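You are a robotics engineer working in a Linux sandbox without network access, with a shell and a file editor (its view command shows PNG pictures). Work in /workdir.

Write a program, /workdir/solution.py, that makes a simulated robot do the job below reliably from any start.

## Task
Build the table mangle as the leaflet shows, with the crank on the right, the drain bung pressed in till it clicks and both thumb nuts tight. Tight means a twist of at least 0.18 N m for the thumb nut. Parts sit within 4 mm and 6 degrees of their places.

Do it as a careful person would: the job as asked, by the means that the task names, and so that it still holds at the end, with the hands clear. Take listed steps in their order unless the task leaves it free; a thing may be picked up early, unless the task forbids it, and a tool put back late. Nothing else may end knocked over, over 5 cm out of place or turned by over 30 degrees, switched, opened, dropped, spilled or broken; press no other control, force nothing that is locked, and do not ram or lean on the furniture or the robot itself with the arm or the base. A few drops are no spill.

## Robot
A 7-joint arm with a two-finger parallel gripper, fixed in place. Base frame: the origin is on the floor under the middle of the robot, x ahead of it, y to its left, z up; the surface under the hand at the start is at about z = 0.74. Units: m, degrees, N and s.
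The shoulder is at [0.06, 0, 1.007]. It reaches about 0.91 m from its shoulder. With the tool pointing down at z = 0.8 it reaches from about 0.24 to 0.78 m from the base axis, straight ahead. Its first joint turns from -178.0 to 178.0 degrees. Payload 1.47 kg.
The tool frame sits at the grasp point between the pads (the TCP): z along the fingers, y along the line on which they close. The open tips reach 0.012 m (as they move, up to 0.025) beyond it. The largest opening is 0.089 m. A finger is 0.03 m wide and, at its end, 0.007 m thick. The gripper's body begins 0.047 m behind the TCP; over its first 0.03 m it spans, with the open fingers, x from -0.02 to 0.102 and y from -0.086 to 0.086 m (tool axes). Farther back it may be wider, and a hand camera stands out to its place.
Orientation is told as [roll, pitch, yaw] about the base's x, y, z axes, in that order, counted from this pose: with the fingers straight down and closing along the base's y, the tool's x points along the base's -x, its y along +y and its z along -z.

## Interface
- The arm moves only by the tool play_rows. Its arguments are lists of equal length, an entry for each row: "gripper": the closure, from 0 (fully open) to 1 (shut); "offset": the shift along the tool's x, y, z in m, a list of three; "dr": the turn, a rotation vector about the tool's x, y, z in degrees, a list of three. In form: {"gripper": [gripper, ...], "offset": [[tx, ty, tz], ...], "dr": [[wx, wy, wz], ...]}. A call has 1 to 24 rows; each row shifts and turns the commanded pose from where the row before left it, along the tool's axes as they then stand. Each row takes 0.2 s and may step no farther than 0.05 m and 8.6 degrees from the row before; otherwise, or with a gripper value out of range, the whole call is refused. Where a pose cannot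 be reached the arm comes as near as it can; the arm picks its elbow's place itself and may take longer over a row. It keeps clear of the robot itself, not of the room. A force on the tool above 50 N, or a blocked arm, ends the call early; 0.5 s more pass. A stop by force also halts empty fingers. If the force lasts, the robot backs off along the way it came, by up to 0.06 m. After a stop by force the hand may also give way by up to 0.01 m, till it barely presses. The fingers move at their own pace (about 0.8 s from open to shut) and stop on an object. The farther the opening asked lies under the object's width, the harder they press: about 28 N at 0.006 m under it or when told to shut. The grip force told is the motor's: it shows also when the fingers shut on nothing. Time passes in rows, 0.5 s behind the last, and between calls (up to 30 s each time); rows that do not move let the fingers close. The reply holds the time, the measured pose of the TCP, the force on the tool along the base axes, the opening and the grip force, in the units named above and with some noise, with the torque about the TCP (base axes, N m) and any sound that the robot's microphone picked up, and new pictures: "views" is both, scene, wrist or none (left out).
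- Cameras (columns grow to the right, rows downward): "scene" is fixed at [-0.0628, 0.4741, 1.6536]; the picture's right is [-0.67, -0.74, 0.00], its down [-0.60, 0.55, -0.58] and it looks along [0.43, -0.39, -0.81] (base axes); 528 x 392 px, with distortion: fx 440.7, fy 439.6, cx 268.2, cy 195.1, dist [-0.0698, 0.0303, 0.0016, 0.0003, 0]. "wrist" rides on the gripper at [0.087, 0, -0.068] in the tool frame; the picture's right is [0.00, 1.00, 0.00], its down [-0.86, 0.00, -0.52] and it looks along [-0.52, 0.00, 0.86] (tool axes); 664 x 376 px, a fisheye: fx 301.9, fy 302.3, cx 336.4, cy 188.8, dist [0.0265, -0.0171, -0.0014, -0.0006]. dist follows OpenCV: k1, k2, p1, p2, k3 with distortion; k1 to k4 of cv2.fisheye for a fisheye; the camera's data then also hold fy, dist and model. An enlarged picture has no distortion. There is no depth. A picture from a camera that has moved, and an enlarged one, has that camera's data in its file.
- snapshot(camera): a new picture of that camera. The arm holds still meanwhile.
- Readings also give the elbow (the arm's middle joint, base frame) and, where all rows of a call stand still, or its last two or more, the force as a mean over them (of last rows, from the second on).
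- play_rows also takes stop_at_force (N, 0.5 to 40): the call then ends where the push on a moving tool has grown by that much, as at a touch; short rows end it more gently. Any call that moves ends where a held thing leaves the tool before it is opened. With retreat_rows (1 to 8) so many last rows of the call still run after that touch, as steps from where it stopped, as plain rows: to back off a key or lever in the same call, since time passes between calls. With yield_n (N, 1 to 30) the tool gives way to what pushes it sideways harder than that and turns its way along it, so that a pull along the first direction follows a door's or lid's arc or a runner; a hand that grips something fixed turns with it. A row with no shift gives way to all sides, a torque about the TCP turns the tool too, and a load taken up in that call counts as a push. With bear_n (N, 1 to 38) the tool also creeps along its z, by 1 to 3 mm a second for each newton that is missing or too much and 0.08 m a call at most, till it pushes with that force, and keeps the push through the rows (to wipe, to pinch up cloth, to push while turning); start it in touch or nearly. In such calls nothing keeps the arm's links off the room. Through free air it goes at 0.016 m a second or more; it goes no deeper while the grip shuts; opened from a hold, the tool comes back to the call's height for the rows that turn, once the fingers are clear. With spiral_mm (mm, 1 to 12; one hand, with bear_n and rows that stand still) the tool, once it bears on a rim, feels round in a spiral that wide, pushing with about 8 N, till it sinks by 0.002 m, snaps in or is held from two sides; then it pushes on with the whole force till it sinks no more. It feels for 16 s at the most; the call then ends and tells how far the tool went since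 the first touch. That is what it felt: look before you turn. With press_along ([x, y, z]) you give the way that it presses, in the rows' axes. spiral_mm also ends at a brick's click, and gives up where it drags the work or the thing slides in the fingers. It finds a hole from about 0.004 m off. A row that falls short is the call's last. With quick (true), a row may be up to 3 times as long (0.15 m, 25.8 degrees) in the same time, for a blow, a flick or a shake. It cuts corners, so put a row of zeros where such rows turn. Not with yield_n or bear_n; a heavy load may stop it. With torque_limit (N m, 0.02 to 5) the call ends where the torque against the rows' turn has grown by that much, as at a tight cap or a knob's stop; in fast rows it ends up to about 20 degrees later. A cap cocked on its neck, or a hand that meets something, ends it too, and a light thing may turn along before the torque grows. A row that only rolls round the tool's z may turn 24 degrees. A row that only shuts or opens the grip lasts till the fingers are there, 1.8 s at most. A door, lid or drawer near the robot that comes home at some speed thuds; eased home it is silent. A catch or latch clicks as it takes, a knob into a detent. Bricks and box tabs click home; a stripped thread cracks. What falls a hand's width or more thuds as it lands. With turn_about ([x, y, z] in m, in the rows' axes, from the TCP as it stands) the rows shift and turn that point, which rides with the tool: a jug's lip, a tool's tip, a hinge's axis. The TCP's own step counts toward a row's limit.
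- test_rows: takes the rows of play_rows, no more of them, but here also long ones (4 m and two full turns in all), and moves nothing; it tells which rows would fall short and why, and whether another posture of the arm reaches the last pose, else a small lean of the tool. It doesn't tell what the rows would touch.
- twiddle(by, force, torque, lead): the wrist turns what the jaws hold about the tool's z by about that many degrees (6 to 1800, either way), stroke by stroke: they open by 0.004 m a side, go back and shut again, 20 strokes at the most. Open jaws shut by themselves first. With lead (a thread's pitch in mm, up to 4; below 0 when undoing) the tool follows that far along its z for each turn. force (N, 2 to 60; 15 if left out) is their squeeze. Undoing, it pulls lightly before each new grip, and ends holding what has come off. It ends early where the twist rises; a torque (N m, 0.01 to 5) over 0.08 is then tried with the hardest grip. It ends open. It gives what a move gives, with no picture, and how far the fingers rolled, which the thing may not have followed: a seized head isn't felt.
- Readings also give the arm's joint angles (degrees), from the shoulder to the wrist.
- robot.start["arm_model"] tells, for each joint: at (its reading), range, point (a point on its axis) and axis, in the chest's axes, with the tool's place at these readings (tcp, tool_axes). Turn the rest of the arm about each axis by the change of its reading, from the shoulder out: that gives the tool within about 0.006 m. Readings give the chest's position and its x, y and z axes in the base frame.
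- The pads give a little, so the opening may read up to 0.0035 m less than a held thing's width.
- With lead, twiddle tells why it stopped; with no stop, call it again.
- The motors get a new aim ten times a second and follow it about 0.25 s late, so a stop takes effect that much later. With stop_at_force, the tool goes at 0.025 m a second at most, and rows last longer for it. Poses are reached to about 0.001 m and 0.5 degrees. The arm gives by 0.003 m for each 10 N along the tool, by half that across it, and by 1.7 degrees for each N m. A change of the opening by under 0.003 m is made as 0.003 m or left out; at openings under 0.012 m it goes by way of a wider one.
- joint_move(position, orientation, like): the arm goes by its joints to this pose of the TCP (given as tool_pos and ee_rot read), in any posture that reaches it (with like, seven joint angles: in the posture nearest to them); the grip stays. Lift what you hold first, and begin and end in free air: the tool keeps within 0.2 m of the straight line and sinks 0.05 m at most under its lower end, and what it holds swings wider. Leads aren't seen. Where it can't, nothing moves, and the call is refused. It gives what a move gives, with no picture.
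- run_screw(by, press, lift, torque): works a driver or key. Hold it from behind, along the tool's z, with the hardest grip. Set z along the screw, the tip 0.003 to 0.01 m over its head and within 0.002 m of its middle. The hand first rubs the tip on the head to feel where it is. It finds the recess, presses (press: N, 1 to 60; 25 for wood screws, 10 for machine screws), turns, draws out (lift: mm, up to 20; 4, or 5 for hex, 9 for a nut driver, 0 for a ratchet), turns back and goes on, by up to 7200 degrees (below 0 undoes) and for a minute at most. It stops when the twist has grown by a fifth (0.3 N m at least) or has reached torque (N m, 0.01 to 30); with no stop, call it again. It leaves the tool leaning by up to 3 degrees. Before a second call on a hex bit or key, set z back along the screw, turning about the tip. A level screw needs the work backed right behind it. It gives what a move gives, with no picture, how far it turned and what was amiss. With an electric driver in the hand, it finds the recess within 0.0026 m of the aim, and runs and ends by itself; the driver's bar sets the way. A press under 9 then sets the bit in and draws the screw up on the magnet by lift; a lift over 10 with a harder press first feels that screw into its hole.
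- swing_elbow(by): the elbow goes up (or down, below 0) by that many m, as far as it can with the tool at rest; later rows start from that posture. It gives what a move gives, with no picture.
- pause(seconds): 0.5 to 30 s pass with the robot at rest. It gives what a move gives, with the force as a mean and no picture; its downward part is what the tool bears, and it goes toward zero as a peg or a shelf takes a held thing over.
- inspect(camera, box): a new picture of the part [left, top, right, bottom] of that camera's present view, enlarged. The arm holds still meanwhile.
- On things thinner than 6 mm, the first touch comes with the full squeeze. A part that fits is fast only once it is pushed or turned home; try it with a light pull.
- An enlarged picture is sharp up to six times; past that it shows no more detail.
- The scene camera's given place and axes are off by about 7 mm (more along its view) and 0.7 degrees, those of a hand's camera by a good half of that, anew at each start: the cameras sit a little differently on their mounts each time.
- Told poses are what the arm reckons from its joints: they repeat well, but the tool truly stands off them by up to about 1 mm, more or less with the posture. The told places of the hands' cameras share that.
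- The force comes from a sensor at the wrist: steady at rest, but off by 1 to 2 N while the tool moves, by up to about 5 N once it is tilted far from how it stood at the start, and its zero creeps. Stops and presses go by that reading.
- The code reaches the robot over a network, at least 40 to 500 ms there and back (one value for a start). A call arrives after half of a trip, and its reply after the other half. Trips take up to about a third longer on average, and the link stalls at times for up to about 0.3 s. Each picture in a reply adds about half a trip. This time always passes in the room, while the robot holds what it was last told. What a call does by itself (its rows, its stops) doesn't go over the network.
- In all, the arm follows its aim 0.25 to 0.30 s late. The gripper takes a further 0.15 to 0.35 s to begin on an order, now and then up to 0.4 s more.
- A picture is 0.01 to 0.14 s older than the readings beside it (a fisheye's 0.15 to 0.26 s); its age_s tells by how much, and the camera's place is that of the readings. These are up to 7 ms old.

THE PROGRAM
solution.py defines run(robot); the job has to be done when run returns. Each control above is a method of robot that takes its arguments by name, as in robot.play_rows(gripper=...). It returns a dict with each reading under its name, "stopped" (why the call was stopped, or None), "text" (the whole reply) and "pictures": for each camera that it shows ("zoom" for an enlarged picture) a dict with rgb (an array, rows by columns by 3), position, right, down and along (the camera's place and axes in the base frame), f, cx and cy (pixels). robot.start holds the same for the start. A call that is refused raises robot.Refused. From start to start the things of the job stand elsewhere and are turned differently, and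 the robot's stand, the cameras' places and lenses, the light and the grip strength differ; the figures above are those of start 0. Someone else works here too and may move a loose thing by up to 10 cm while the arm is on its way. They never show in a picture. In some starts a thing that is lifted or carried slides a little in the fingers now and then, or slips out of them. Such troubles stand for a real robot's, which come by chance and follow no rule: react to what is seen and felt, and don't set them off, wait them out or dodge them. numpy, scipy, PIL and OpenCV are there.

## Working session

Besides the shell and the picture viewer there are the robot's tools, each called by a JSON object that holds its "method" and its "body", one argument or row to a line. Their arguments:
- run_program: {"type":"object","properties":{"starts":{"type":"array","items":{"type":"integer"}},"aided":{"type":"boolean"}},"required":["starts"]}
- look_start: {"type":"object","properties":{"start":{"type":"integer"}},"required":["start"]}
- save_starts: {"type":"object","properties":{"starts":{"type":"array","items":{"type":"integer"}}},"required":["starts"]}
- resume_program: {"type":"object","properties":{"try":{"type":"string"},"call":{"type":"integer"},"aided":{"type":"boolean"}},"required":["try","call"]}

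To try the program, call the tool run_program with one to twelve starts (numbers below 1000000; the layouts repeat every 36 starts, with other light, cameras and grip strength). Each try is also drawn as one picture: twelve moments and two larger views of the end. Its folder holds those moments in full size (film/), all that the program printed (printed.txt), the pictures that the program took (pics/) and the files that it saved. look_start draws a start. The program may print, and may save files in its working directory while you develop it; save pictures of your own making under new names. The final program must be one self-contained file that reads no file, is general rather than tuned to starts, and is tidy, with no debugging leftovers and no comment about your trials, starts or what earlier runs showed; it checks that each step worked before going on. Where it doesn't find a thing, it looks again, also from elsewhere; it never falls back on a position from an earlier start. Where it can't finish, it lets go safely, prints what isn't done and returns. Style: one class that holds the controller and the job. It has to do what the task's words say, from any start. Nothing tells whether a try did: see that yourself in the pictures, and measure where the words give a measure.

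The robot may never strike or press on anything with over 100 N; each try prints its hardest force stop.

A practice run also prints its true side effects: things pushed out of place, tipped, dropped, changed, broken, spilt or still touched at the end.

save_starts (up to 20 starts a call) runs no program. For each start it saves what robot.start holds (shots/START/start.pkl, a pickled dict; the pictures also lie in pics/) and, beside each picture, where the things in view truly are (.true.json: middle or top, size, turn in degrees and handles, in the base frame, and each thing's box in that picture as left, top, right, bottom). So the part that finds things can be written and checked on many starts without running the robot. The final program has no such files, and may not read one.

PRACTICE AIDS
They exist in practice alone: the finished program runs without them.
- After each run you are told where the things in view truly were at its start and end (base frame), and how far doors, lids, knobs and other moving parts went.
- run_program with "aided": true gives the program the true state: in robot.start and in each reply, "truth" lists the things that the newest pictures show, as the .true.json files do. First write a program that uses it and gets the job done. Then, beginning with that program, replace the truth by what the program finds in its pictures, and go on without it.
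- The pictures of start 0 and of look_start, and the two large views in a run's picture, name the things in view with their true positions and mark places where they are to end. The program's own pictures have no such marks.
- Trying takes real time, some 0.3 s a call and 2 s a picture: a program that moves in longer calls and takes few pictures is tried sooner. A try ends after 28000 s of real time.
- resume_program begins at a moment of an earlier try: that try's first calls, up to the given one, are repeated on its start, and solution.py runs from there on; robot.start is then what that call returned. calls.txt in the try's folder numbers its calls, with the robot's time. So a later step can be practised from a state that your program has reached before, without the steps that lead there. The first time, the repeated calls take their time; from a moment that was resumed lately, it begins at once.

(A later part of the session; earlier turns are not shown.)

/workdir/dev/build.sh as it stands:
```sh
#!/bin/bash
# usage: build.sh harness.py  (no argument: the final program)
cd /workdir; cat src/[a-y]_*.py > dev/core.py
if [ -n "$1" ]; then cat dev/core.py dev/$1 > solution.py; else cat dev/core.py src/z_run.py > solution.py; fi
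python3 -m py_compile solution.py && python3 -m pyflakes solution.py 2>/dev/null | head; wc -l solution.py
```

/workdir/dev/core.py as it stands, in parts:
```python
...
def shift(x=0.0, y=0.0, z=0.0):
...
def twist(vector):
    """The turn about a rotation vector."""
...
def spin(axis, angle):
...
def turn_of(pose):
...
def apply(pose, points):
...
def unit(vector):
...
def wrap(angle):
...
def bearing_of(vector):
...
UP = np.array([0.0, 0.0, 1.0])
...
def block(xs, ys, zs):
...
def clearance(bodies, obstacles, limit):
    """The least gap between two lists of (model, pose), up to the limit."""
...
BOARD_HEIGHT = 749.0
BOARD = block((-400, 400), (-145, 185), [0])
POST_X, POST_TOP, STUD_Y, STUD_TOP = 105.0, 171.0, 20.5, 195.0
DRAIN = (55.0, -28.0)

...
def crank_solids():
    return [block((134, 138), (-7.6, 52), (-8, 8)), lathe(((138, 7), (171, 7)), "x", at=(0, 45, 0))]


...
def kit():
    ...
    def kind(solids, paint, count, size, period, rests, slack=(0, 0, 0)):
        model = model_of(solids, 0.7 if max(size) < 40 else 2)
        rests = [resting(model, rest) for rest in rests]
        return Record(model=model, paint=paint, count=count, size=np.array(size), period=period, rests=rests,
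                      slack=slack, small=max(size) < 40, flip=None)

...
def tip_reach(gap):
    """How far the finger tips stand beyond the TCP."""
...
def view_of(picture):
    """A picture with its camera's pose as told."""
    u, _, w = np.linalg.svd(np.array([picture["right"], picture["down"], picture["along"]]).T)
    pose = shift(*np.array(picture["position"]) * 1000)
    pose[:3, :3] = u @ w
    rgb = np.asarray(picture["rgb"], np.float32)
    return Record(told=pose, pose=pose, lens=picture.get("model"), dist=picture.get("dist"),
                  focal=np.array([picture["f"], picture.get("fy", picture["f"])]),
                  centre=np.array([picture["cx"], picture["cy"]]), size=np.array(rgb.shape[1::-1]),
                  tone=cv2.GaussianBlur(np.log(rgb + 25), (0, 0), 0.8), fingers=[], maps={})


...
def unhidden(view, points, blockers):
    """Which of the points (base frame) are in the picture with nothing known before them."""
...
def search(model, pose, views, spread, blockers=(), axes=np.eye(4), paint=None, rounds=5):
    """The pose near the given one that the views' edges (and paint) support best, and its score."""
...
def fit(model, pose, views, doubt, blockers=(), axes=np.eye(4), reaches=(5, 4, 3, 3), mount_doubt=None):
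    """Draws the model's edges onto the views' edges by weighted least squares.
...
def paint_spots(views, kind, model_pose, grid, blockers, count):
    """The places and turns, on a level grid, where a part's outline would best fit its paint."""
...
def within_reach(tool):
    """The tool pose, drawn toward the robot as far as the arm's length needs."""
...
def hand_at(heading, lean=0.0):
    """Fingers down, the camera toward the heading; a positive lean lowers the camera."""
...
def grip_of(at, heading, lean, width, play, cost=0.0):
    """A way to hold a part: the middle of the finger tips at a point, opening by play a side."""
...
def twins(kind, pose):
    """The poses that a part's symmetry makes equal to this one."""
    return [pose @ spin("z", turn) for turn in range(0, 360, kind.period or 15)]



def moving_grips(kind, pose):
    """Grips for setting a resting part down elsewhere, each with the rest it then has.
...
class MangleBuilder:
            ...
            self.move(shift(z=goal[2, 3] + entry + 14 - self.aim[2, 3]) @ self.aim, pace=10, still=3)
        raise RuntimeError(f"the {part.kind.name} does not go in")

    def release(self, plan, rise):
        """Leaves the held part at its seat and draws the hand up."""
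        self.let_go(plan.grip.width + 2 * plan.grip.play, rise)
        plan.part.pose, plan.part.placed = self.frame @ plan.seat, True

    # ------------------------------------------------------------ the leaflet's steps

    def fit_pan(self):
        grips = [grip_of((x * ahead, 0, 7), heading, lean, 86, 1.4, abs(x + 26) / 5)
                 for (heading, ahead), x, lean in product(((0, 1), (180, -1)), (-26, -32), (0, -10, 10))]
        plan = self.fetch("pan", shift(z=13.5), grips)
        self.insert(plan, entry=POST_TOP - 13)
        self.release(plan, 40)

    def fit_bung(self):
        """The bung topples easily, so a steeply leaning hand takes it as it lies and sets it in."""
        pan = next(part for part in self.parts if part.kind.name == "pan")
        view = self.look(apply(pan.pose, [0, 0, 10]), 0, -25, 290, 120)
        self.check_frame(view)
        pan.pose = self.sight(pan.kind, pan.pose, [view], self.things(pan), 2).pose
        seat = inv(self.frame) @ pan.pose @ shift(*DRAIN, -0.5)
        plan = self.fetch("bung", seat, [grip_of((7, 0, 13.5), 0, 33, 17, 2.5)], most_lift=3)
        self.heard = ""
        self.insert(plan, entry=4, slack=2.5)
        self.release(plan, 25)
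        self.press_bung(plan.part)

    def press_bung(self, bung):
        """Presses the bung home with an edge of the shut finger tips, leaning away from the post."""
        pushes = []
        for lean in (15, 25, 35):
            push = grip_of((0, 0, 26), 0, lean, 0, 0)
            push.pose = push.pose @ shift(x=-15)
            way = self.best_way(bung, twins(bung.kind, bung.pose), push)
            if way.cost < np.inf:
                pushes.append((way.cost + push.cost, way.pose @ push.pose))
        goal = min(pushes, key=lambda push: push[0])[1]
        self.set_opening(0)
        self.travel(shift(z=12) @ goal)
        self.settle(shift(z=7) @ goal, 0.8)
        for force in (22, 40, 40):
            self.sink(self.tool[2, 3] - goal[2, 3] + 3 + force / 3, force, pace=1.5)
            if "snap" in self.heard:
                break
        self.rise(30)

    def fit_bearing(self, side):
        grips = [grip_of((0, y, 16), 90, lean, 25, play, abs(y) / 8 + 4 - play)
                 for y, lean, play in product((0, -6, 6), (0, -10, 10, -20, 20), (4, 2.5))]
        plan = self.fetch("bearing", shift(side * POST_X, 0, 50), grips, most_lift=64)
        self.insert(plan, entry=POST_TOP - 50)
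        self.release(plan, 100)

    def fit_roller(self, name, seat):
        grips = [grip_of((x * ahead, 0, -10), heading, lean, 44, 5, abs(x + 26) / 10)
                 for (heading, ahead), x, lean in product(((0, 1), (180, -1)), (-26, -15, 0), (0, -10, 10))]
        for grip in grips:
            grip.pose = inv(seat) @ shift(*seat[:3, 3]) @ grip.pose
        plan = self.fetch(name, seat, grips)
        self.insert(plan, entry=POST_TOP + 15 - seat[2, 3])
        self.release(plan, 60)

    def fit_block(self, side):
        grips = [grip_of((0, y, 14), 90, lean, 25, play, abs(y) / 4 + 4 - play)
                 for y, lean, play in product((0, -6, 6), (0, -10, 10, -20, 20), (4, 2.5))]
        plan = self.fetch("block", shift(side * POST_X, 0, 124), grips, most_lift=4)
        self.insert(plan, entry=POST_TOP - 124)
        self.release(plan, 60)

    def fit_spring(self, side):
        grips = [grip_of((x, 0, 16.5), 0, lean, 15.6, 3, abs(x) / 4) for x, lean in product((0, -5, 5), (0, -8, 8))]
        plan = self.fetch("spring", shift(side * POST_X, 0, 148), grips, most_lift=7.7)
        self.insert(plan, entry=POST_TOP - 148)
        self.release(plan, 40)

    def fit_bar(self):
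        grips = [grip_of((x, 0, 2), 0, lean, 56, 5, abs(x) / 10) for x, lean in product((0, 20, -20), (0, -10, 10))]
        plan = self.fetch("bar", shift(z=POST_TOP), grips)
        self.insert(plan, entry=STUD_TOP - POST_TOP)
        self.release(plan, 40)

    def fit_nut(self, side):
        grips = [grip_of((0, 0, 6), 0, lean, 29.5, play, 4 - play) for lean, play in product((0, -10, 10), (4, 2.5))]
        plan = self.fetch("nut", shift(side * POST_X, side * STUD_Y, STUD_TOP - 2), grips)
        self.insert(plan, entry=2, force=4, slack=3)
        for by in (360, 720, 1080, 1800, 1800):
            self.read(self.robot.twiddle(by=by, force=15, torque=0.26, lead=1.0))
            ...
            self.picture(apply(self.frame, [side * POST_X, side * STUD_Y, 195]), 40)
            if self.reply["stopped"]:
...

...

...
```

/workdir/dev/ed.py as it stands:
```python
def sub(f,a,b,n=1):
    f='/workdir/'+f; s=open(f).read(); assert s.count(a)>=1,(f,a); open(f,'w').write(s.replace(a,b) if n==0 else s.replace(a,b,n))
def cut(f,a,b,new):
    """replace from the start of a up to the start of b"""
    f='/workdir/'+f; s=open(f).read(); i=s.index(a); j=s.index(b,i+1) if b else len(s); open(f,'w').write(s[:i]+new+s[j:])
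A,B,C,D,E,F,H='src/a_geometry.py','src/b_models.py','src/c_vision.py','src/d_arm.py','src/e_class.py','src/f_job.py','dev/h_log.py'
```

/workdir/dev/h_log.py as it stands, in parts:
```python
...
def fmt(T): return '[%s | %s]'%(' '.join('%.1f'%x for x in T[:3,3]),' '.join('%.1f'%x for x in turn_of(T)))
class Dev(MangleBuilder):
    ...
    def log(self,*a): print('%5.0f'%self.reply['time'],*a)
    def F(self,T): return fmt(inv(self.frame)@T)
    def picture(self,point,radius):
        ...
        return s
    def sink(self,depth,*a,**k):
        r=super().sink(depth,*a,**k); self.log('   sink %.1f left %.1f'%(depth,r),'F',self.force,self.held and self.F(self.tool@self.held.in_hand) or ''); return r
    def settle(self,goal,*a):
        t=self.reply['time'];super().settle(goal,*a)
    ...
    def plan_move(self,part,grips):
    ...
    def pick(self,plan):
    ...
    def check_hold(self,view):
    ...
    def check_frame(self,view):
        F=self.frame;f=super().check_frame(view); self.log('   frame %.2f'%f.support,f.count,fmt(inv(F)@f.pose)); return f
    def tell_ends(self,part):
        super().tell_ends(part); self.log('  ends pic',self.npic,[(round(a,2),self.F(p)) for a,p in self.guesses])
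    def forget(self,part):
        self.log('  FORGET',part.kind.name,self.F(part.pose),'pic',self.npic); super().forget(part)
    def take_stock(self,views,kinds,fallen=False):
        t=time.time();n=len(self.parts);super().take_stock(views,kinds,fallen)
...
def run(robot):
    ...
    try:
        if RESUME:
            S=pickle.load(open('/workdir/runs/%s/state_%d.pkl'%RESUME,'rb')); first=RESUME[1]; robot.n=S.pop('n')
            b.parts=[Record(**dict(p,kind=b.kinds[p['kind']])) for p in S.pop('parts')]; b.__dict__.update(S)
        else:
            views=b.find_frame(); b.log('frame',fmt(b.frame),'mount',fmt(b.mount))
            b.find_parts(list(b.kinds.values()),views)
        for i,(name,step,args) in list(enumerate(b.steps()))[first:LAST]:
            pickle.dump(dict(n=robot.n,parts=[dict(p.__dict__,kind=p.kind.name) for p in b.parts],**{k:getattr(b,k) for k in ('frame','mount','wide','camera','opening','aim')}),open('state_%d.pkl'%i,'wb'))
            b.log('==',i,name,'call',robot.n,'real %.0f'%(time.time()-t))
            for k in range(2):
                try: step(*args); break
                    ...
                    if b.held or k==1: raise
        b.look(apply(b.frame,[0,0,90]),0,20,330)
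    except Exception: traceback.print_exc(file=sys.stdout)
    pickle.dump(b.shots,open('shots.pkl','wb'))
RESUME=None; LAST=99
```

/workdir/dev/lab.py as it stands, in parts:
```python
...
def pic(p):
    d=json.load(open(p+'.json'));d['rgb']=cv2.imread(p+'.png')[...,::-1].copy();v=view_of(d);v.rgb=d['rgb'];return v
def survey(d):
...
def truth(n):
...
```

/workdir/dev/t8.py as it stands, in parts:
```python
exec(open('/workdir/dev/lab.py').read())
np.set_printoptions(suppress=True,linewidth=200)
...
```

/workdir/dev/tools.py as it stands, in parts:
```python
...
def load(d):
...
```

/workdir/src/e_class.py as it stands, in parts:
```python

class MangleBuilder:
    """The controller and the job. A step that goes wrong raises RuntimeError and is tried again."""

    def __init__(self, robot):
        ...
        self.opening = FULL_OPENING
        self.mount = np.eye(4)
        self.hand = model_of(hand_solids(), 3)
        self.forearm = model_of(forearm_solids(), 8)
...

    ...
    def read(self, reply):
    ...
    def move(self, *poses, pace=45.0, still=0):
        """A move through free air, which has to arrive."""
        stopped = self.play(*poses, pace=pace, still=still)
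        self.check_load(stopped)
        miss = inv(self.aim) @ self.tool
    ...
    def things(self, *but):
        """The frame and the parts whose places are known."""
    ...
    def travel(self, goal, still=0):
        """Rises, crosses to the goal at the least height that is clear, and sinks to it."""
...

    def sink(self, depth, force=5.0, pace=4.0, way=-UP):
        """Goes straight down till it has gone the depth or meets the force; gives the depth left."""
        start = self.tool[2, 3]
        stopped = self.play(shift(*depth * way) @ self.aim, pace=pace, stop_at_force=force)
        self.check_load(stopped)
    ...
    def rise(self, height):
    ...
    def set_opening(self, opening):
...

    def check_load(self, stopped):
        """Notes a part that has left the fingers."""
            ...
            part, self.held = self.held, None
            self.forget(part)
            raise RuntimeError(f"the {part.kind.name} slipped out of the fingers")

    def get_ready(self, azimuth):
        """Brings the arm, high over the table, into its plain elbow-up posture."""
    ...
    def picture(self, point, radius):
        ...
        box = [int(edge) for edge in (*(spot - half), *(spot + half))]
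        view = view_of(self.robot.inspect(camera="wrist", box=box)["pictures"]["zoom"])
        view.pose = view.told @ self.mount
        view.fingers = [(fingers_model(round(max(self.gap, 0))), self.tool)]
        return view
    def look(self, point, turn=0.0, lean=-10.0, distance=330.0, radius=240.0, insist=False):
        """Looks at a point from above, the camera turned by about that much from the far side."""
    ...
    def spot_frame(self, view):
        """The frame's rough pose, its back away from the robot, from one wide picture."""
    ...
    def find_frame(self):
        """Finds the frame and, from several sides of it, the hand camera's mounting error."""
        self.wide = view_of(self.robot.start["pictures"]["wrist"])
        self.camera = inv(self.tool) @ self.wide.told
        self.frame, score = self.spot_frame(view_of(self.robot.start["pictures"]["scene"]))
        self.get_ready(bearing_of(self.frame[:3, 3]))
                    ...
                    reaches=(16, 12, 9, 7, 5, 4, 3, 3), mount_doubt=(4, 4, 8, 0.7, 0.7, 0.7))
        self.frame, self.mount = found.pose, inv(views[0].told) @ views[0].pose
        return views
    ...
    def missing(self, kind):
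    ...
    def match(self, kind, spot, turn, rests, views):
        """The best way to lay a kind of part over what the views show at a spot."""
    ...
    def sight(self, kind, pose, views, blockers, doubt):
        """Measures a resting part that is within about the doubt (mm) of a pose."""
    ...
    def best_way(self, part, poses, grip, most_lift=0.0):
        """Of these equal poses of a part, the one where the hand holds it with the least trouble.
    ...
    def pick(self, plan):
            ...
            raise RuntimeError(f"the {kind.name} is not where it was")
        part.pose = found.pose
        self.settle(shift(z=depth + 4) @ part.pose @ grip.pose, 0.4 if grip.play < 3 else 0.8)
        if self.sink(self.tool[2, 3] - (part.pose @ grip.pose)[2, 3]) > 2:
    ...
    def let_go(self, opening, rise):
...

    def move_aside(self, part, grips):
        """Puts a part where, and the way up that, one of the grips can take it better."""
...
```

```bash
cd /workdir; cp -r src src_ctx3; cat > /tmp/e.py <<'E'
exec(open('/workdir/dev/ed.py').read())
sub(C,'return Record(told=pose, pose=pose, lens','return Record(pose=pose, lens')
sub(D,'kind.period or 15)]\n\n\n\n','kind.period or 15)]\n\n\n')
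sub(B,'DRAIN = (55.0, -28.0)','DRAIN, SLOT_Y, CRANK_RADIUS = (55.0, -28.0), 57.9, 45.0')
sub(B,'at=(0, 45, 0))','at=(0, CRANK_RADIUS, 0))')
sub(B,'BOARD = block((-400, 400), (-145, 185), [0])\n','')
sub(B,'small=max(size) < 40, flip=None)','small=max(size) < 40, flip=None, dropped=False)')
sub(E,'        self.mount = np.eye(4)\n','''        self.wide = view_of(robot.start["pictures"]["wrist"])
        self.camera = inv(self.tool) @ self.wide.pose
''')
sub(E,'''        view = view_of(self.robot.inspect(camera="wrist", box=box)["pictures"]["zoom"])
        view.pose = view.told @ self.mount
''','''        self.read(self.robot.inspect(camera="wrist", box=box))
        view = view_of(self.reply["pictures"]["zoom"])
        view.pose = self.tool @ self.camera
''')
sub(E,'''        self.wide = view_of(self.robot.start["pictures"]["wrist"])
        self.camera = inv(self.tool) @ self.wide.told
''','')
sub(E,'self.frame, self.mount = found.pose, inv(views[0].told) @ views[0].pose','self.frame, self.camera = found.pose, inv(self.tool) @ views[-1].pose')
cut(E,'    def settle(','    def sink(','''    def settle(self, goal, tolerance=0.6):
        """Brings the measured pose onto the goal. Each try comes in anew, which frees the joints' friction."""
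        self.move(goal, pace=20, still=2)
        aside = shift(*2 * unit(np.cross(UP, goal[:3, 3])) + 2 * UP)
        for _ in range(4):
            miss = inv(self.tool) @ goal
            if norm(goal[:2, 3] - self.tool[:2, 3]) < tolerance and norm(miss[:3, 3]) < 1 and norm(turn_of(miss)) < 0.3:
                return
            aim = self.aim @ shift(*0.7 * miss[:3, 3]) @ twist(0.7 * turn_of(miss))
            self.move(aside @ aim, aside @ aim, aim, still=2)

''')
sub(E,'def sink(self, depth, force=5.0, pace=4.0, way=-UP):','def sink(self, depth, force=5.0, pace=4.0):')
sub(E,'shift(*depth * way) @ self.aim','shift(z=-depth) @ self.aim')
sub(E,'''            self.forget(part)
            raise RuntimeError(f"the {part.kind.name} slipped''','''            self.forget(part)
            part.kind.dropped = True
            raise RuntimeError(f"the {part.kind.name} slipped''')
sub(E,'''        stopped = self.play(*poses, pace=pace, still=still)
        self.check_load(stopped)''','''        stopped = self.play(*poses, pace=pace, still=still)
        self.check_load()''')
sub(E,'self.check_load(stopped)','self.check_load()')
sub(E,'def check_load(self, stopped):','def check_load(self):')
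cut(E,'    def take_stock(','    def tell_ends(','''    def ground(self):
        """A grid over the table, the board, the frame's base and the pan, at the height of each."""
        x, y = np.meshgrid(np.arange(-520.0, 521, 3), np.arange(-260.0, 231, 3))
        pan = any(part.placed and part.kind.name == "pan" for part in self.parts)
        z = np.select([pan & (abs(x) < 86) & (abs(y) < 41), (abs(x) < 125) & (abs(y - 4) < 64),
                       (abs(x) < 400) & (abs(y - 20) < 165)], [17, 13, 0], -9)
        return apply(self.frame, np.dstack([x, y, z]))

    def take_stock(self, views, kinds, fallen=False):
        """Adds the missing parts of these kinds that the views show; fallen ones may lie any way up."""
        for kind in sorted(filter(self.missing, kinds), key=lambda kind: -kind.size.prod()):
            rests = kind.rests if fallen or kind.dropped or kind.name == "bung" else kind.rests[:1]
            height = apply(rests[0], kind.model.middle)[2] * UP
            finds = []
            for spot, turn in paint_spots(views, kind, rests[0], self.ground() + height, self.things(),
                                          10 if kind.small else 2):
                if sum(found.merit > 0.65 for found in finds) < self.missing(kind):
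                    finds.append(self.match(kind, spot - height, turn, rests, views))
            for found in sorted(finds, key=lambda found: -found.merit):
                free = clearance([(kind.model, found.pose)], self.things(), 1) > -2.5
                if found.merit > 0.42 and free and self.missing(kind):
                    self.parts.append(Record(kind=kind, pose=found.pose, placed=False))

    def find_parts(self, views=(), sweeps=6):
        """Looks over the board, from one side after another, till no part is missing."""
        views, kinds = list(views), list(self.kinds.values())
        sides = ((0, -10), (70, -10), (-70, -10), (0, -35), (100, 5), (-100, 5))
        for sweep, (turn, lean) in enumerate(sides[:sweeps]):
            for x in (-270, 0, 270):
                views.append(self.look(apply(self.frame, [x, 20, 10]), turn, lean))
                self.review(views[-1])
            self.take_stock(views[-8:], kinds, fallen=sweep > 1)
            if not any(map(self.missing, kinds)):
                return

    def review(self, view):
        """Checks the loose parts that the view shows against it, and forgets those that are gone."""
        for part in [part for part in self.parts if not part.placed]:
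            middle = apply(part.pose, part.kind.model.middle)
            if unhidden(view, middle + block((-12, 12), (-12, 12), [0]), self.things(part)).all():
                if self.sight(part.kind, part.pose, [view], self.things(part), 2).merit < 0.3:
                    self.forget(part)

''')
cut(E,'    def move_aside(',None,'''    def set_down(self, pose):
        """Sets the held part down gently at a pose on the board."""
        part = self.held
        self.travel(shift(z=25) @ pose @ inv(part.in_hand), still=3)
        self.check_hold(self.picture(apply(self.tool @ part.in_hand, part.kind.model.middle),
                                     part.kind.model.radius + 14))
        self.settle(shift(z=14) @ pose @ inv(part.in_hand))
        self.sink(17, force=3, pace=2)
        self.let_go(self.gap + 8, 45)
        part.pose = pose

    def loose(self, kind):
        return [part for part in self.parts if part.kind is kind and not part.placed]

    def fetch(self, kind, seat, grips, most_lift):
        """Finds a loose part of the kind and takes it in a grip that suits the seat."""
        for _ in range(6):
            if self.missing(kind):
                self.find_parts()
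            if not self.loose(kind):
                raise RuntimeError(f"the {kind.name} was not found")
            count = len(self.parts)
            self.review(self.look(np.mean([apply(part.pose, kind.model.middle) for part in self.loose(kind)], axis=0)))
            if len(self.parts) < count:
                self.find_parts(sweeps=2)
                continue
            if kind.flip is not None:
                self.tell_ends(self.loose(kind)[0])
            plan = self.plan(self.loose(kind), seat, grips, most_lift)
            if plan:
                self.pick(plan)
                return plan
            aside = self.plan_move(self.loose(kind)[0], grips)
            self.pick(aside)
            self.set_down(aside.put)
        raise RuntimeError(f"the {kind.name} could not be taken")

    def line_up(self):
        """Measures the held part and the frame under it in one picture."""
        part = self.held
        view = self.picture(apply(self.tool @ part.in_hand, part.kind.model.middle) - 10 * UP,
                            part.kind.model.radius + 30)
        self.check_hold(view)
        self.check_frame(view)

    def insert(self, plan, entry, slack=1.5, force=6.0):
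        """Lowers the held part to its seat, which it first can touch from the entry height over it."""
        part = plan.part
        self.travel(within_reach(shift(z=entry + 14) @ self.frame @ plan.seat @ inv(part.in_hand)), still=3)
        for aside in SECOND_TRIES:
            self.line_up()
            goal = self.frame @ shift(*aside) @ plan.seat @ inv(part.in_hand)
            self.settle(shift(z=entry + 3) @ goal, 0.45)
            beyond = 0.0 if plan.lift else 2.0
            if self.sink(self.tool[2, 3] - goal[2, 3] - plan.lift + beyond, force) < beyond + slack:
                return
            self.move(shift(z=goal[2, 3] + entry + 14 - self.aim[2, 3]) @ self.aim, pace=10, still=3)
        raise RuntimeError(f"the {part.kind.name} does not go in")

    def release(self, plan, rise):
        """Leaves the held part at its seat and draws the hand up."""
        self.let_go(plan.grip.width + 2 * plan.grip.play, rise)
        plan.part.pose, plan.part.placed = self.frame @ plan.seat, True

    def seated(self, kind, seat):
        """The part of the kind that is taken to be at the seat, if there is one."""
        spot = apply(self.frame @ seat, kind.model.middle)
        return next((part for part in self.parts if part.kind is kind and part.placed
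                     and norm(apply(part.pose, kind.model.middle) - spot) < 20), None)

    def check_seat(self, kind, seat):
        """Looks whether a part of the kind sits at the seat, and keeps track of what it sees."""
        view = self.look(apply(self.frame @ seat, kind.model.middle), -85 * int(seat[0, 3] / POST_X), 5,
                         220 + kind.model.radius, 45 + kind.model.radius)
        self.check_frame(view)
        self.forget(self.seated(kind, seat))
        pose, score = search(kind.model, self.frame @ seat, [view], (2, 2, 0, 0, 0, 1), self.things(), paint=kind.paint)
        found = fit(kind.model, pose, [view], (1, 1, 0.5, 0.5, 0.5, 0.5), self.things())
        found.off = norm(apply(found.pose, kind.model.middle) - apply(self.frame @ seat, kind.model.middle))
        found.merit = score * found.support
        self.seen = found
        if found.merit > 0.1 and found.off < 3.5:
            self.parts.append(Record(kind=kind, pose=found.pose, placed=True))
        return self.seated(kind, seat)

    def install(self, name, seat, grips, put, most_lift=0.0, approach=None):
        """Gets a part of that name onto its seat by means of put, unless it is seen there already."""
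        kind = self.kinds[name]
        part = (self.missing(kind) or self.seated(kind, seat)) and self.check_seat(kind, seat)
        if not part:
            put(self.fetch(kind, seat if approach is None else approach, grips, most_lift))
            part = self.check_seat(kind, seat)
        if not part:
            kind.dropped = True
            raise RuntimeError(f"the {name} is not in its place")
        return part

    def recover(self):
        """After trouble: empties the hand, straightens the arm and looks the board over anew."""
        self.aim = self.tool
        if self.held:
            self.set_down(self.held.home)
        self.play(shift(z=40) @ self.tool, pace=10)
        self.get_ready(bearing_of(self.frame[:3, 3]))
        self.find_parts(sweeps=1)

''')
sub(E,'''        part.pose = found.pose
        self.settle(''','''        part.pose = part.home = found.pose
        self.settle(''')
sub(E,'''
class MangleBuilder:''','''
# ---------------------------------------------------------------- the controller and the job

SECOND_TRIES = ((0, 0), (0, 0), (0, 1), (0, -1), (1.5, 0), (-1.5, 0))
NUT_TWIST = 0.27


class MangleBuilder:''')
open('/workdir/'+F,'w').write('''    # ------------------------------------------------------------ the leaflet's steps

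    def fit_plainly(self, name, seat, grips, entry, slack=1.5, most_lift=0.0, rise=40):
        """Installs a part that goes straight down onto its seat."""
        def put(plan):
            self.insert(plan, entry, slack - plan.lift if slack > 10 else slack)
            self.release(plan, rise)
        return self.install(name, seat, grips, put, most_lift)

    def fit_pan(self):
        grips = [grip_of((x * ahead, 0, 7), heading, lean, 86, 1.4, abs(x + 26) / 5)
                 for (heading, ahead), x, lean in product(((0, 1), (180, -1)), (-26, -32), (0, -10, 10))]
        self.fit_plainly("pan", shift(z=13.3), grips, POST_TOP - 13)

    def fit_bung(self):
        """The bung topples easily, so a steeply leaning hand takes it as it lies and sets it in."""
        pan = next(part for part in self.parts if part.kind.name == "pan")
        seat = inv(self.frame) @ pan.pose @ shift(*DRAIN, -0.5)
        bung = self.fit_plainly("bung", seat, [grip_of((7, 0, 13.5), 0, 33, 17, 2.5)], 4, 2.5, 3, 25)
        self.press_bung(bung)
        if not self.check_seat(bung.kind, seat) or "snap" not in self.heard:
            raise RuntimeError("the bung has not clicked home")

    def press_bung(self, bung):
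        """Presses the bung home with an edge of the shut finger tips, leaning away from the post."""
        pushes = []
        for lean in (15, 25, 35):
            push = grip_of((0, 0, 26), 0, lean, 0, 0)
            push.pose = push.pose @ shift(x=-15)
            way = self.best_way(bung, twins(bung.kind, bung.pose), push)
            if way.cost < np.inf:
                pushes.append((way.cost + push.cost, way.pose @ push.pose))
        if not pushes:
            raise RuntimeError("the hand has no room to press the bung")
        goal = min(pushes, key=lambda push: push[0])[1]
        self.set_opening(0)
        self.travel(shift(z=12) @ goal)
        self.settle(shift(z=7) @ goal, 0.8)
        for force in (22, 18, 10):
            self.sink(self.tool[2, 3] - goal[2, 3] + 3 + force / 3, force, pace=1.5)
            if "snap" in self.heard:
                break
        self.rise(30)

    def fit_bearing(self, side):
        """The hand has no room far down the posts, so the bearing slides the last of the way."""
        grips = [grip_of((0, y, 16), 90, lean, 25, play, abs(y) / 8 + 4 - play)
                 for y, lean, play in product((0, -6, 6), (0, -10, 10, -20, 20), (4, 2.5))]
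        self.fit_plainly("bearing", shift(side * POST_X, 0, 50), grips, POST_TOP - 50, 95, 64, 100)

    def fit_roller(self, name, seat):
        grips = [grip_of((x * ahead, 0, -10), heading, lean, 44, 5, abs(x + 26) / 10)
                 for (heading, ahead), x, lean in product(((0, 1), (180, -1)), (-26, -15, 0), (0, -10, 10))]
        for grip in grips:
            grip.pose = inv(seat) @ shift(*seat[:3, 3]) @ grip.pose
        return self.fit_plainly(name, seat, grips, POST_TOP + 15 - seat[2, 3], 2.5, rise=60)

    def fit_crank_roller(self):
        """Sets the roller in as it lay, then eases the handle down till it hangs as in the leaflet."""
        roller = self.fit_roller("crank roller", shift(z=69) @ spin("x", -20))
        hand = spin("y", -12) @ hand_at(90) @ shift(z=-tip_reach(0))
        way = [self.frame @ shift(162, 22 + CRANK_RADIUS * np.cos(angle), 63 - CRANK_RADIUS * np.sin(angle)) @ hand
               for angle in np.radians(range(0, 91, 15))]
        self.set_opening(0)
        self.travel(shift(z=20) @ way[0])
        self.play(*way, pace=5, stop_at_force=8)
        self.move(shift(*15 * self.frame[:3, 1]) @ self.aim, pace=8)
        roller.pose = self.frame @ shift(z=69) @ spin("x", -90)
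        self.rise(70)

    def fit_plain_roller(self):
        self.fit_roller("plain roller", shift(z=113))

    def fit_block(self, side):
        grips = [grip_of((0, y, 14), 90, lean, 25, play, abs(y) / 4 + 4 - play)
                 for y, lean, play in product((0, -6, 6), (0, -10, 10, -20, 20), (4, 2.5))]
        self.fit_plainly("block", shift(side * POST_X, 0, 124), grips, POST_TOP - 124, 20, 4, 60)

    def fit_spring(self, side):
        grips = [grip_of((x, 0, 16.5), 0, lean, 15.6, 3, abs(x) / 4) for x, lean in product((0, -5, 5), (0, -8, 8))]
        self.fit_plainly("spring", shift(side * POST_X, 0, 148), grips, POST_TOP - 148, most_lift=7.7)

    def fit_bar(self):
        grips = [grip_of((x, 0, 2), 0, lean, 56, 5, abs(x) / 10) for x, lean in product((0, 20, -20), (0, -10, 10))]
        self.fit_plainly("bar", shift(z=POST_TOP), grips, STUD_TOP - POST_TOP)

    def fit_nut(self, side):
        def screw_on(plan):
            self.insert(plan, STUD_TOP - 190, 2, force=4)
            self.held = None
            plan.part.pose, plan.part.placed = self.frame @ seat, True
            self.tighten()
            self.rise(40)

        seat = shift(side * POST_X, side * STUD_Y, POST_TOP + 12)
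        grips = [grip_of((0, 0, 6), 0, lean, 29.5, play, 4 - play) for lean, play in product((0,), (4, 2.5))]
        self.install("nut", seat, grips, screw_on, approach=shift(z=7) @ seat)

    def tighten(self):
        """Turns the nut between the fingers till it is tight."""
        for _ in range(3):
            self.read(self.robot.twiddle(by=1800, force=15, torque=NUT_TWIST, lead=1.0))
            self.aim, self.opening = self.tool, self.gap
            if "torque asked for" in str(self.reply["stopped"]):
                return
        raise RuntimeError("the nut does not tighten")

    def fit_guard(self):
        """The bar is in an upright hand's way, so the guard enters leaning back and slides home."""
        def slip_in(plan):
            def tool_at(x, y, z, lean):
                facing = inv(behind) @ plan.seat
                return self.frame @ shift(x, SLOT_Y + y, z) @ spin("x", -lean) @ facing @ inv(plan.part.in_hand)

            self.travel(tool_at(0, 27, 48, 15))
            for x, y in SECOND_TRIES:
                self.move(tool_at(0, 0, 47, 15.5), pace=10, still=3)
                self.line_up()
                self.settle(tool_at(x, y, 43, 14.5), 0.35)
                self.play(tool_at(x, y - 0.7, 33, 12), pace=1.2, stop_at_force=5)
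                self.check_load()
                if (inv(self.frame) @ self.tool @ plan.part.in_hand)[2, 3] < 36:
                    break
            else:
                raise RuntimeError("the guard does not go in")
            self.held = None
            self.set_opening(12)
            plan.part.pose, plan.part.placed = self.frame @ seat, True
            self.play(tool_at(x, y - 18, 35.5, 22), pace=3, still=3, stop_at_force=5)
            self.move(tool_at(x, y + 5, 80, 22), pace=10)

        seat, behind = shift(0, SLOT_Y, 13), shift(0, SLOT_Y + 27, 48) @ spin("x", -15)
        grips = [grip_of((x, 0, 50), 0, lean, 5, 3.5, abs(x) / 15) for x, lean in product((0, 25, -25), (0, -10, 10))]
        self.install("guard", seat, grips, slip_in, approach=behind)

    def steps(self):
        return [("the drip pan", self.fit_pan, ()),
                ("the drain bung", self.fit_bung, ()),
                ("the left bearing", self.fit_bearing, (-1,)),
                ("the right bearing", self.fit_bearing, (1,)),
                ("the crank roller", self.fit_crank_roller, ()),
                ("the plain roller", self.fit_plain_roller, ()),
                ("the left pressure block", self.fit_block, (-1,)),
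                ("the right pressure block", self.fit_block, (1,)),
                ("the left spring", self.fit_spring, (-1,)),
                ("the right spring", self.fit_spring, (1,)),
                ("the top bar", self.fit_bar, ()),
                ("the left thumb nut", self.fit_nut, (-1,)),
                ("the right thumb nut", self.fit_nut, (1,)),
                ("the splash guard", self.fit_guard, ())]
''')
sub(H,"('frame','mount','wide','camera','opening','aim')","('frame','wide','camera','opening','aim','heard')")
sub(H,"b.log('frame',fmt(b.frame),'mount',fmt(b.mount))","b.log('frame',fmt(b.frame),'camera',fmt(b.camera))")
sub(H,"b.find_parts(list(b.kinds.values()),views)","b.find_parts(views)")
cut(H,"            for k in range(2):","        b.look(apply(b.frame,[0,0,90])","""            for k in range(5):
                try:
                    if k: b.recover()
                    step(*args); break
                except RuntimeError as e:
                    b.log('TROUBLE',e,'pic',b.npic,'tool',b.F(b.tool),'call',robot.n)
                    if k==4: raise
""")
sub(H,"        self.log('  FORGET',part.kind.name,self.F(part.pose),'pic',self.npic); super().forget(part)","""        if part and not part.placed: self.log('  FORGET',part.kind.name,self.F(part.pose),'pic',self.npic)
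        super().forget(part)
    def check_seat(self,kind,seat):
        r=super().check_seat(kind,seat);f=self.seen
        self.log('  seat',kind.name,'OK' if r else 'NO','pic',self.npic,'merit %.2f sup %.2f n %d off %.1f'%(f.merit,f.support,f.count,f.off),self.F(f.pose)); return r
    def tighten(self):
        if QUICK: self.set_opening(43); self.parts[-1:]=self.parts[-1:]; return
        super().tighten(); self.log('  tight',self.F(self.tool))""")
sub(H,"RESUME=None; LAST=99","RESUME=None; LAST=99; QUICK=False")
sub('dev/lab.py',"v=view_of(d);v.rgb","v=view_of(d);v.told=v.pose;v.rgb")
E
python3 /tmp/e.py; dev/build.sh h_log.py
cat > dev/t5.py <<'E'
# offline planner test on the true layouts
exec(open('/workdir/dev/lab.py').read())
class Stop(Exception): pass
def layout(b,n):
    T={x['name']:x for c in ('scene','wrist') for x in json.load(open(f'/workdir/shots/{n}/pics/000_{c}.true.json'))['things']}
    f=T['mangle frame'];yaw=f['yaw'];c=np.array(f['centre'])*1000
    if abs(wrap(yaw+90-bearing_of(c)))>90: yaw+=180
    b.frame=shift(c[0],c[1],749)@spin('z',yaw)@shift(y=-4);b.parts=[]
    for x in truth(n):
        k=b.kinds[x['name']];r=k.rests[1] if x['name']=='bung' and x['tilt']>45 else k.rests[0];y=x['yaw']
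        if 'roller' in x['name']: y=yaw+(180 if FLIP and 'crank' in x['name'] else 0)
        if x['name']=='bung': y+=90+180*FLIP
        if x['name']=='pan': y+=180*FLIP
        p=spin('z',y)@r;z=x['c'][2]-749-apply(p,k.model.middle)[2]
        if x['name']=='crank roller': z=4
        b.parts.append(Record(kind=k,pose=shift(x['c'][0],x['c'][1],749+max(z,0))@p,placed=False))
class B(MangleBuilder):
    def install(s,name,seat,grips,put,most_lift=0,approach=None):
        k=s.kinds[name];t=time.time()
        if not s.loose(k): out.append(name[:3]+':none');s.parts.append(Record(kind=k,pose=s.frame@seat,placed=True));raise Stop
        p=s.plan(s.loose(k),seat if approach is None else approach,grips,most_lift);note=''
        for _ in range(3):
            if p: break
            try:
                m=s.plan_move(s.loose(k)[0],grips);m.part.pose=m.put;note+='+'
                p=s.plan(s.loose(k),seat if approach is None else approach,grips,most_lift)
            except RuntimeError: break
        out.append(name[:3]+note+(':%.0f'%p.cost if p else ':FAIL'))
        part=p.part if p else s.loose(k)[0];part.pose=s.frame@seat;part.placed=True
        raise Stop
for n in eval(sys.argv[1]):
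  for FLIP in (0,1):
    class R: start=pickle.load(open(f'/workdir/shots/{n}/start.pkl','rb'))
    b=B(R);layout(b,n);out=[];t=time.time()
    for name,step,args in b.steps()[:5 if FLIP else 99]:
        try: step(*args)
        except Stop: pass
    print(n,FLIP,round(time.time()-t),*(out if not FLIP else [out[i] for i in (0,1,4)]),flush=True)
E
(python3 dev/t5.py "range(0,36,2)" > /tmp/p0.txt 2>&1 &); timeout 570 python3 dev/t5.py "range(1,36,2)" > /tmp/p1.txt 2>&1; sort -n /tmp/p0.txt /tmp/p1.txt
```

```text
1471 solution.py
           ~~~~~~^^^^^
           ~~~~~~^^^^^
      ~^^^^^^^^^^^^^^^^
      ~^^^^^^^^^^^^^^^^
    b=B(R);layout(b,n);out=[];t=time.time()
    b=B(R);layout(b,n);out=[];t=time.time()
    f=T['mangle frame'];yaw=f['yaw'];c=np.array(f['centre'])*1000
    f=T['mangle frame'];yaw=f['yaw'];c=np.array(f['centre'])*1000
  File "/workdir/dev/t5.py", line 34, in <module>
  File "/workdir/dev/t5.py", line 34, in <module>
  File "/workdir/dev/t5.py", line 6, in layout
  File "/workdir/dev/t5.py", line 6, in layout
0 0 11 pan:4 bun+:19 bea:8 bea:14 cra:2 pla:2 blo:3 blo:9 spr:11 spr:12 bar:2 nut:2 nut:2 gua+++:FAIL
0 1 3 pan:4 bun+:19 cra:2
KeyError: 'mangle frame'
KeyError: 'mangle frame'
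Traceback (most recent call last):
Traceback (most recent call last):
1 0 17 pan:4 bun+:19 bea:8 bea:14 cra:2 pla:2 blo:3 blo:3 spr:12 spr:FAIL bar:2 nut:2 nut:2 gua+++:FAIL
1 1 3 pan:4 bun+:19 cra:2
2 0 11 pan:4 bun+:16 bea:7 bea:14 cra:2 pla:2 blo:3 blo:3 spr:12 spr:12 bar:2 nut:2 nut:2 gua+++:FAIL
2 1 3 pan:4 bun:25 cra:2
3 0 11 pan:4 bun:24 bea:8 bea:10 cra:2 pla:2 blo:3 blo:4 spr:11 spr:11 bar:2 nut:2 nut:2 gua+++:FAIL
3 1 3 pan:4 bun+:17 cra:2
5 0 12 pan:4 bun+:17 bea:7 bea:14 cra:2 pla:2 blo:3 blo:3 spr:11 spr:12 bar:2 nut:2 nut:2 gua+++:FAIL
5 1 3 pan:4 bun+:18 cra:2
7 0 11 pan:4 bun:FAIL bea:9 bea:14 cra:2 pla:2 blo:3 blo:3 spr:11 spr:11 bar:2 nut:2 nut:2 gua+++:FAIL
7 1 2 pan:4 bun:FAIL cra:2
9 0 12 pan:4 bun+:16 bea:7 bea:10 cra:2 pla:2 blo:3 blo:3 spr:12 spr:12 bar:2 nut:2 nut:2 gua+++:FAIL
9 1 3 pan:4 bun:23 cra:2
```

```bash
cd /workdir; cat > /tmp/e.py <<'E'
exec(open('/workdir/dev/ed.py').read())
sub(F,'shift(0, SLOT_Y + 27, 48) @ spin("x", -15)','shift(0, SLOT_Y + 27, 48) @ spin("x", -12)')
sub('dev/t5.py',"""    f=T['mangle frame'];yaw=f['yaw'];c=np.array(f['centre'])*1000
    if abs(wrap(yaw+90-bearing_of(c)))>90: yaw+=180
    b.frame=shift(c[0],c[1],749)@spin('z',yaw)@shift(y=-4);b.parts=[]
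""","""    f=T.get('mangle frame') or T['mangle board'];yaw=f['yaw'];c=np.array(f['centre'])*1000
    if abs(wrap(yaw+90-bearing_of(c)))>90: yaw+=180
    b.frame=shift(c[0],c[1],749)@spin('z',yaw)@shift(y=-4 if 'mangle frame' in T else -20);b.parts=[]
""")
sub('dev/t5.py',"for n in eval(sys.argv[1]):","for n in eval(sys.argv[1]) if __name__=='__main__' else ():")
E
python3 /tmp/e.py; (python3 dev/t5.py "range(0,36,2)" > /tmp/p0.txt 2>&1 &); timeout 570 python3 dev/t5.py "range(1,36,2)" > /tmp/p1.txt 2>&1; sleep 15; sort -n /tmp/p0.txt /tmp/p1.txt
```

```text
                               ~^^^^^^^^^^^^^^^^
                               ~^^^^^^^^^^^^^^^^
           ~~~~~~^^^^^
           ~~~~~~^^^^^
    b=B(R);layout(b,n);out=[];t=time.time()
    b=B(R);layout(b,n);out=[];t=time.time()
    f=T.get('mangle frame') or T['mangle board'];yaw=f['yaw'];c=np.array(f['centre'])*1000
    f=T.get('mangle frame') or T['mangle board'];yaw=f['yaw'];c=np.array(f['centre'])*1000
  File "/workdir/dev/t5.py", line 34, in <module>
  File "/workdir/dev/t5.py", line 34, in <module>
  File "/workdir/dev/t5.py", line 6, in layout
  File "/workdir/dev/t5.py", line 6, in layout
0 0 8 pan:4 bun+:19 bea:8 bea:14 cra:2 pla:2 blo:3 blo:9 spr:11 spr:12 bar:2 nut:2 nut:2 gua:2
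0 1 3 pan:4 bun+:19 cra:2
KeyError: 'mangle board'
KeyError: 'mangle board'
Traceback (most recent call last):
Traceback (most recent call last):
1 0 13 pan:4 bun+:19 bea:8 bea:14 cra:2 pla:2 blo:3 blo:3 spr:12 spr:FAIL bar:2 nut:2 nut:2 gua:2
1 1 3 pan:4 bun+:19 cra:2
2 0 8 pan:4 bun+:16 bea:7 bea:14 cra:2 pla:2 blo:3 blo:3 spr:12 spr:12 bar:2 nut:2 nut:2 gua:2
2 1 2 pan:4 bun:25 cra:2
3 0 8 pan:4 bun:24 bea:8 bea:10 cra:2 pla:2 blo:3 blo:4 spr:11 spr:11 bar:2 nut:2 nut:2 gua:2
3 1 3 pan:4 bun+:17 cra:2
5 0 9 pan:4 bun+:17 bea:7 bea:14 cra:2 pla:2 blo:3 blo:3 spr:11 spr:12 bar:2 nut:2 nut:2 gua:2
5 1 3 pan:4 bun+:18 cra:2
7 0 8 pan:4 bun:FAIL bea:9 bea:14 cra:2 pla:2 blo:3 blo:3 spr:11 spr:11 bar:2 nut:2 nut:2 gua:2
7 1 2 pan:4 bun:FAIL cra:2
9 0 10 pan:4 bun+:16 bea:7 bea:10 cra:2 pla:2 blo:3 blo:3 spr:12 spr:12 bar:2 nut:2 nut:2 gua:2
9 1 3 pan:4 bun:23 cra:2
```

```bash
cd /workdir; cat > /tmp/e.py <<'E'
exec(open('/workdir/dev/ed.py').read())
cut('dev/t5.py',"    f=T.get('mangle frame')","    for x in truth(n):","""    if 'mangle frame' in T:
        f=T['mangle frame'];yaw=f['yaw'];c=np.array(f['centre'])*1000
        if abs(wrap(yaw+90-bearing_of(c)))>90: yaw+=180
        b.frame=shift(c[0],c[1],749)@spin('z',yaw)@shift(y=-4)
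    else: b.frame=b.spot_frame(view_of(b.robot.start['pictures']['scene']))[0];yaw=bearing_of(b.frame[:3,0])
    b.parts=[]
""")
E
python3 /tmp/e.py; (python3 dev/t5.py "[4,6,8]+list(range(10,36,2))" > /tmp/p0.txt 2>&1 &); timeout 570 python3 dev/t5.py "range(11,36,2)" > /tmp/p1.txt 2>&1; sleep 45; sort -n /tmp/p0.txt /tmp/p1.txt
```

```text
4 0 10 pan:4 bun+:19 bea:7 bea:10 cra:2 pla:2 blo:3 blo:3 spr:12 spr:12 bar:2 nut:2 nut:2 gua:2
4 1 4 pan:4 bun+:18 cra:2
6 0 8 pan:4 bun:25 bea:8 bea:13 cra:2 pla:2 blo:3 blo:3 spr:12 spr:12 bar:5 nut:2 nut:3 gua:9
6 1 2 pan:4 bun:20 cra:2
8 0 10 pan:4 bun:14 bea:7 bea:16 cra:2 pla:2 blo:4 blo:3 spr:11 spr:11 bar:2 nut:2 nut+:2 gua:5
8 1 4 pan:4 bun:14 cra:2
10 0 10 pan:4 bun:26 bea:8 bea:8 cra:2 pla:2 blo:3 blo:3 spr:11 spr:12 bar:2 nut:2 nut:2 gua:2
10 1 3 pan:4 bun+:19 cra:2
11 0 10 pan:4 bun:14 bea:7 bea:7 cra:2 pla:2 blo:3 blo:4 spr:11 spr:12 bar:2 nut:2 nut+:2 gua:8
11 1 4 pan:4 bun:14 cra:2
12 0 9 pan:4 bun+:19 bea:7 bea:8 cra:2 pla:2 blo:3 blo:3 spr:11 spr:12 bar:2 nut:2 nut:2 gua:2
12 1 2 pan:4 bun+:19 cra:2
13 0 11 pan:4 bun+:18 bea:7 bea:10 cra:2 pla:2 blo:3 blo+:3 spr:11 spr:12 bar:2 nut:2 nut:2 gua:2
13 1 4 pan:4 bun+:18 cra:2
14 0 8 pan:4 bun:22 bea:7 bea:13 cra:2 pla:3 blo:3 blo:3 spr:12 spr:13 bar:FAIL nut:2 nut:2 gua:6
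14 1 3 pan:4 bun:21 cra:2
15 0 6 pan:4 bun+:17 bea:8 bea:16 cra:2 pla:2 blo:3 blo:3 spr:11 spr:none bar:2 nut:2 nut:2 gua:2
15 1 3 pan:4 bun+:17 cra:2
16 0 15 pan:4 bun+:21 bea:8 bea:8 cra:2 pla:2 blo:3 blo:3 spr:11 spr:FAIL bar:2 nut:2 nut:2 gua:2
16 1 4 pan:4 bun+:21 cra:2
17 0 14 pan:4 bun+:17 bea:8 bea:16 cra:2 pla:2 blo:3 blo:3 spr:11 spr:14 bar:2 nut:2 nut:2 gua:2
17 1 4 pan:4 bun+:17 cra:2
18 0 7 pan:5 bun+:21 bea:9 bea:14 cra:2 pla:2 blo:3 blo:3 spr:11 spr:none bar:2 nut:2 nut:2 gua:2
18 1 3 pan:5 bun+:21 cra:2
19 0 11 pan:4 bun+:18 bea:7 bea:17 cra:2 pla:2 blo:3 blo+:3 spr:12 spr:13 bar:2 nut:2 nut:2 gua:2
19 1 4 pan:4 bun+:18 cra:2
20 0 8 pan:4 bun+:18 bea:13 bea:7 cra:2 pla:2 blo:3 blo:3 spr:11 spr:11 bar:2 nut:2 nut:2 gua:2
20 1 2 pan:4 bun+:18 cra:2
21 0 10 pan:4 bun:25 bea:7 bea:8 cra:2 pla:2 blo:3 blo:4 spr:12 spr:12 bar:6 nut:2 nut:2 gua:2
21 1 3 pan:4 bun+:16 cra:2
22 0 17 pan:4 bun+:18 bea:16 bea+:8 cra:2 pla:2 blo:3 blo:4 spr:11 spr:FAIL bar:15 nut:2 nut:2 gua:5
22 1 5 pan:4 bun:20 cra:2
23 0 9 pan:4 bun+:19 bea:8 bea:7 cra:2 pla:2 blo:3 blo:4 spr:11 spr:12 bar:2 nut:2 nut:2 gua:2
23 1 3 pan:4 bun+:19 cra:2
24 0 10 pan:4 bun:23 bea:8 bea:9 cra:2 pla:2 blo:3 blo:3 spr:11 spr:12 bar:15 nut:2 nut:2 gua:5
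24 1 4 pan:4 bun+:17 cra:2
25 0 10 pan:4 bun+:17 bea:8 bea:8 cra:2 pla:2 blo:4 blo:3 spr:11 spr:12 bar:2 nut:2 nut:2 gua:2
25 1 3 pan:4 bun+:17 cra:2
26 0 10 pan:4 bun+:17 bea:7 bea:9 cra:2 pla:2 blo:3 blo:3 spr:11 spr:12 bar:15 nut:2 nut:2 gua:5
26 1 3 pan:4 bun:21 cra:2
27 0 9 pan:4 bun+:16 bea:7 bea:8 cra:2 pla:2 blo:3 blo:3 spr:11 spr:12 bar:2 nut:2 nut:2 gua:2
27 1 3 pan:4 bun+:16 cra:2
28 0 9 pan:4 bun+:18 bea:7 bea:11 cra:2 pla:2 blo:8 blo:3 spr:11 spr:19 bar:2 nut:2 nut:2 gua:4
28 1 3 pan:4 bun+:17 cra:2
29 0 10 pan:4 bun+:16 bea:7 bea:7 cra:2 pla:2 blo:3 blo:3 spr:11 spr:11 bar:2 nut:2 nut:2 gua:2
29 1 3 pan:4 bun:23 cra:2
30 0 9 pan:4 bun+:17 bea:7 bea:7 cra:2 pla:2 blo:3 blo:3 spr:11 spr:12 bar:2 nut:2 nut:2 gua:2
30 1 3 pan:4 bun:23 cra:2
31 0 14 pan:4 bun:25 bea:7 bea:14 cra:2 pla:2 blo:3 blo:3 spr:11 spr:FAIL bar:2 nut:2 nut:2 gua:2
31 1 2 pan:4 bun:25 cra:2
32 0 10 pan:4 bun:23 bea:8 bea:14 cra:2 pla:2 blo:4 blo:5 spr:12 spr:15 bar:2 nut:3 nut+:2 gua:13
32 1 3 pan:4 bun:23 cra:2
33 0 9 pan:4 bun+:19 bea:8 bea:7 cra:2 pla:2 blo:3 blo:3 spr:11 spr:11 bar:2 nut:2 nut:2 gua:2
33 1 3 pan:4 bun+:19 cra:2
34 0 9 pan:4 bun:21 bea:7 bea:8 cra:2 pla:2 blo:3 blo:4 spr:11 spr:11 bar:FAIL nut:2 nut:2 gua:2
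34 1 3 pan:4 bun+:16 cra:2
35 0 11 pan:4 bun:25 bea:7 bea:14 cra:2 pla:2 blo:3 blo:3 spr:11 spr:13 bar:2 nut:2 nut:2 gua:2
35 1 2 pan:4 bun:24 cra:2
```

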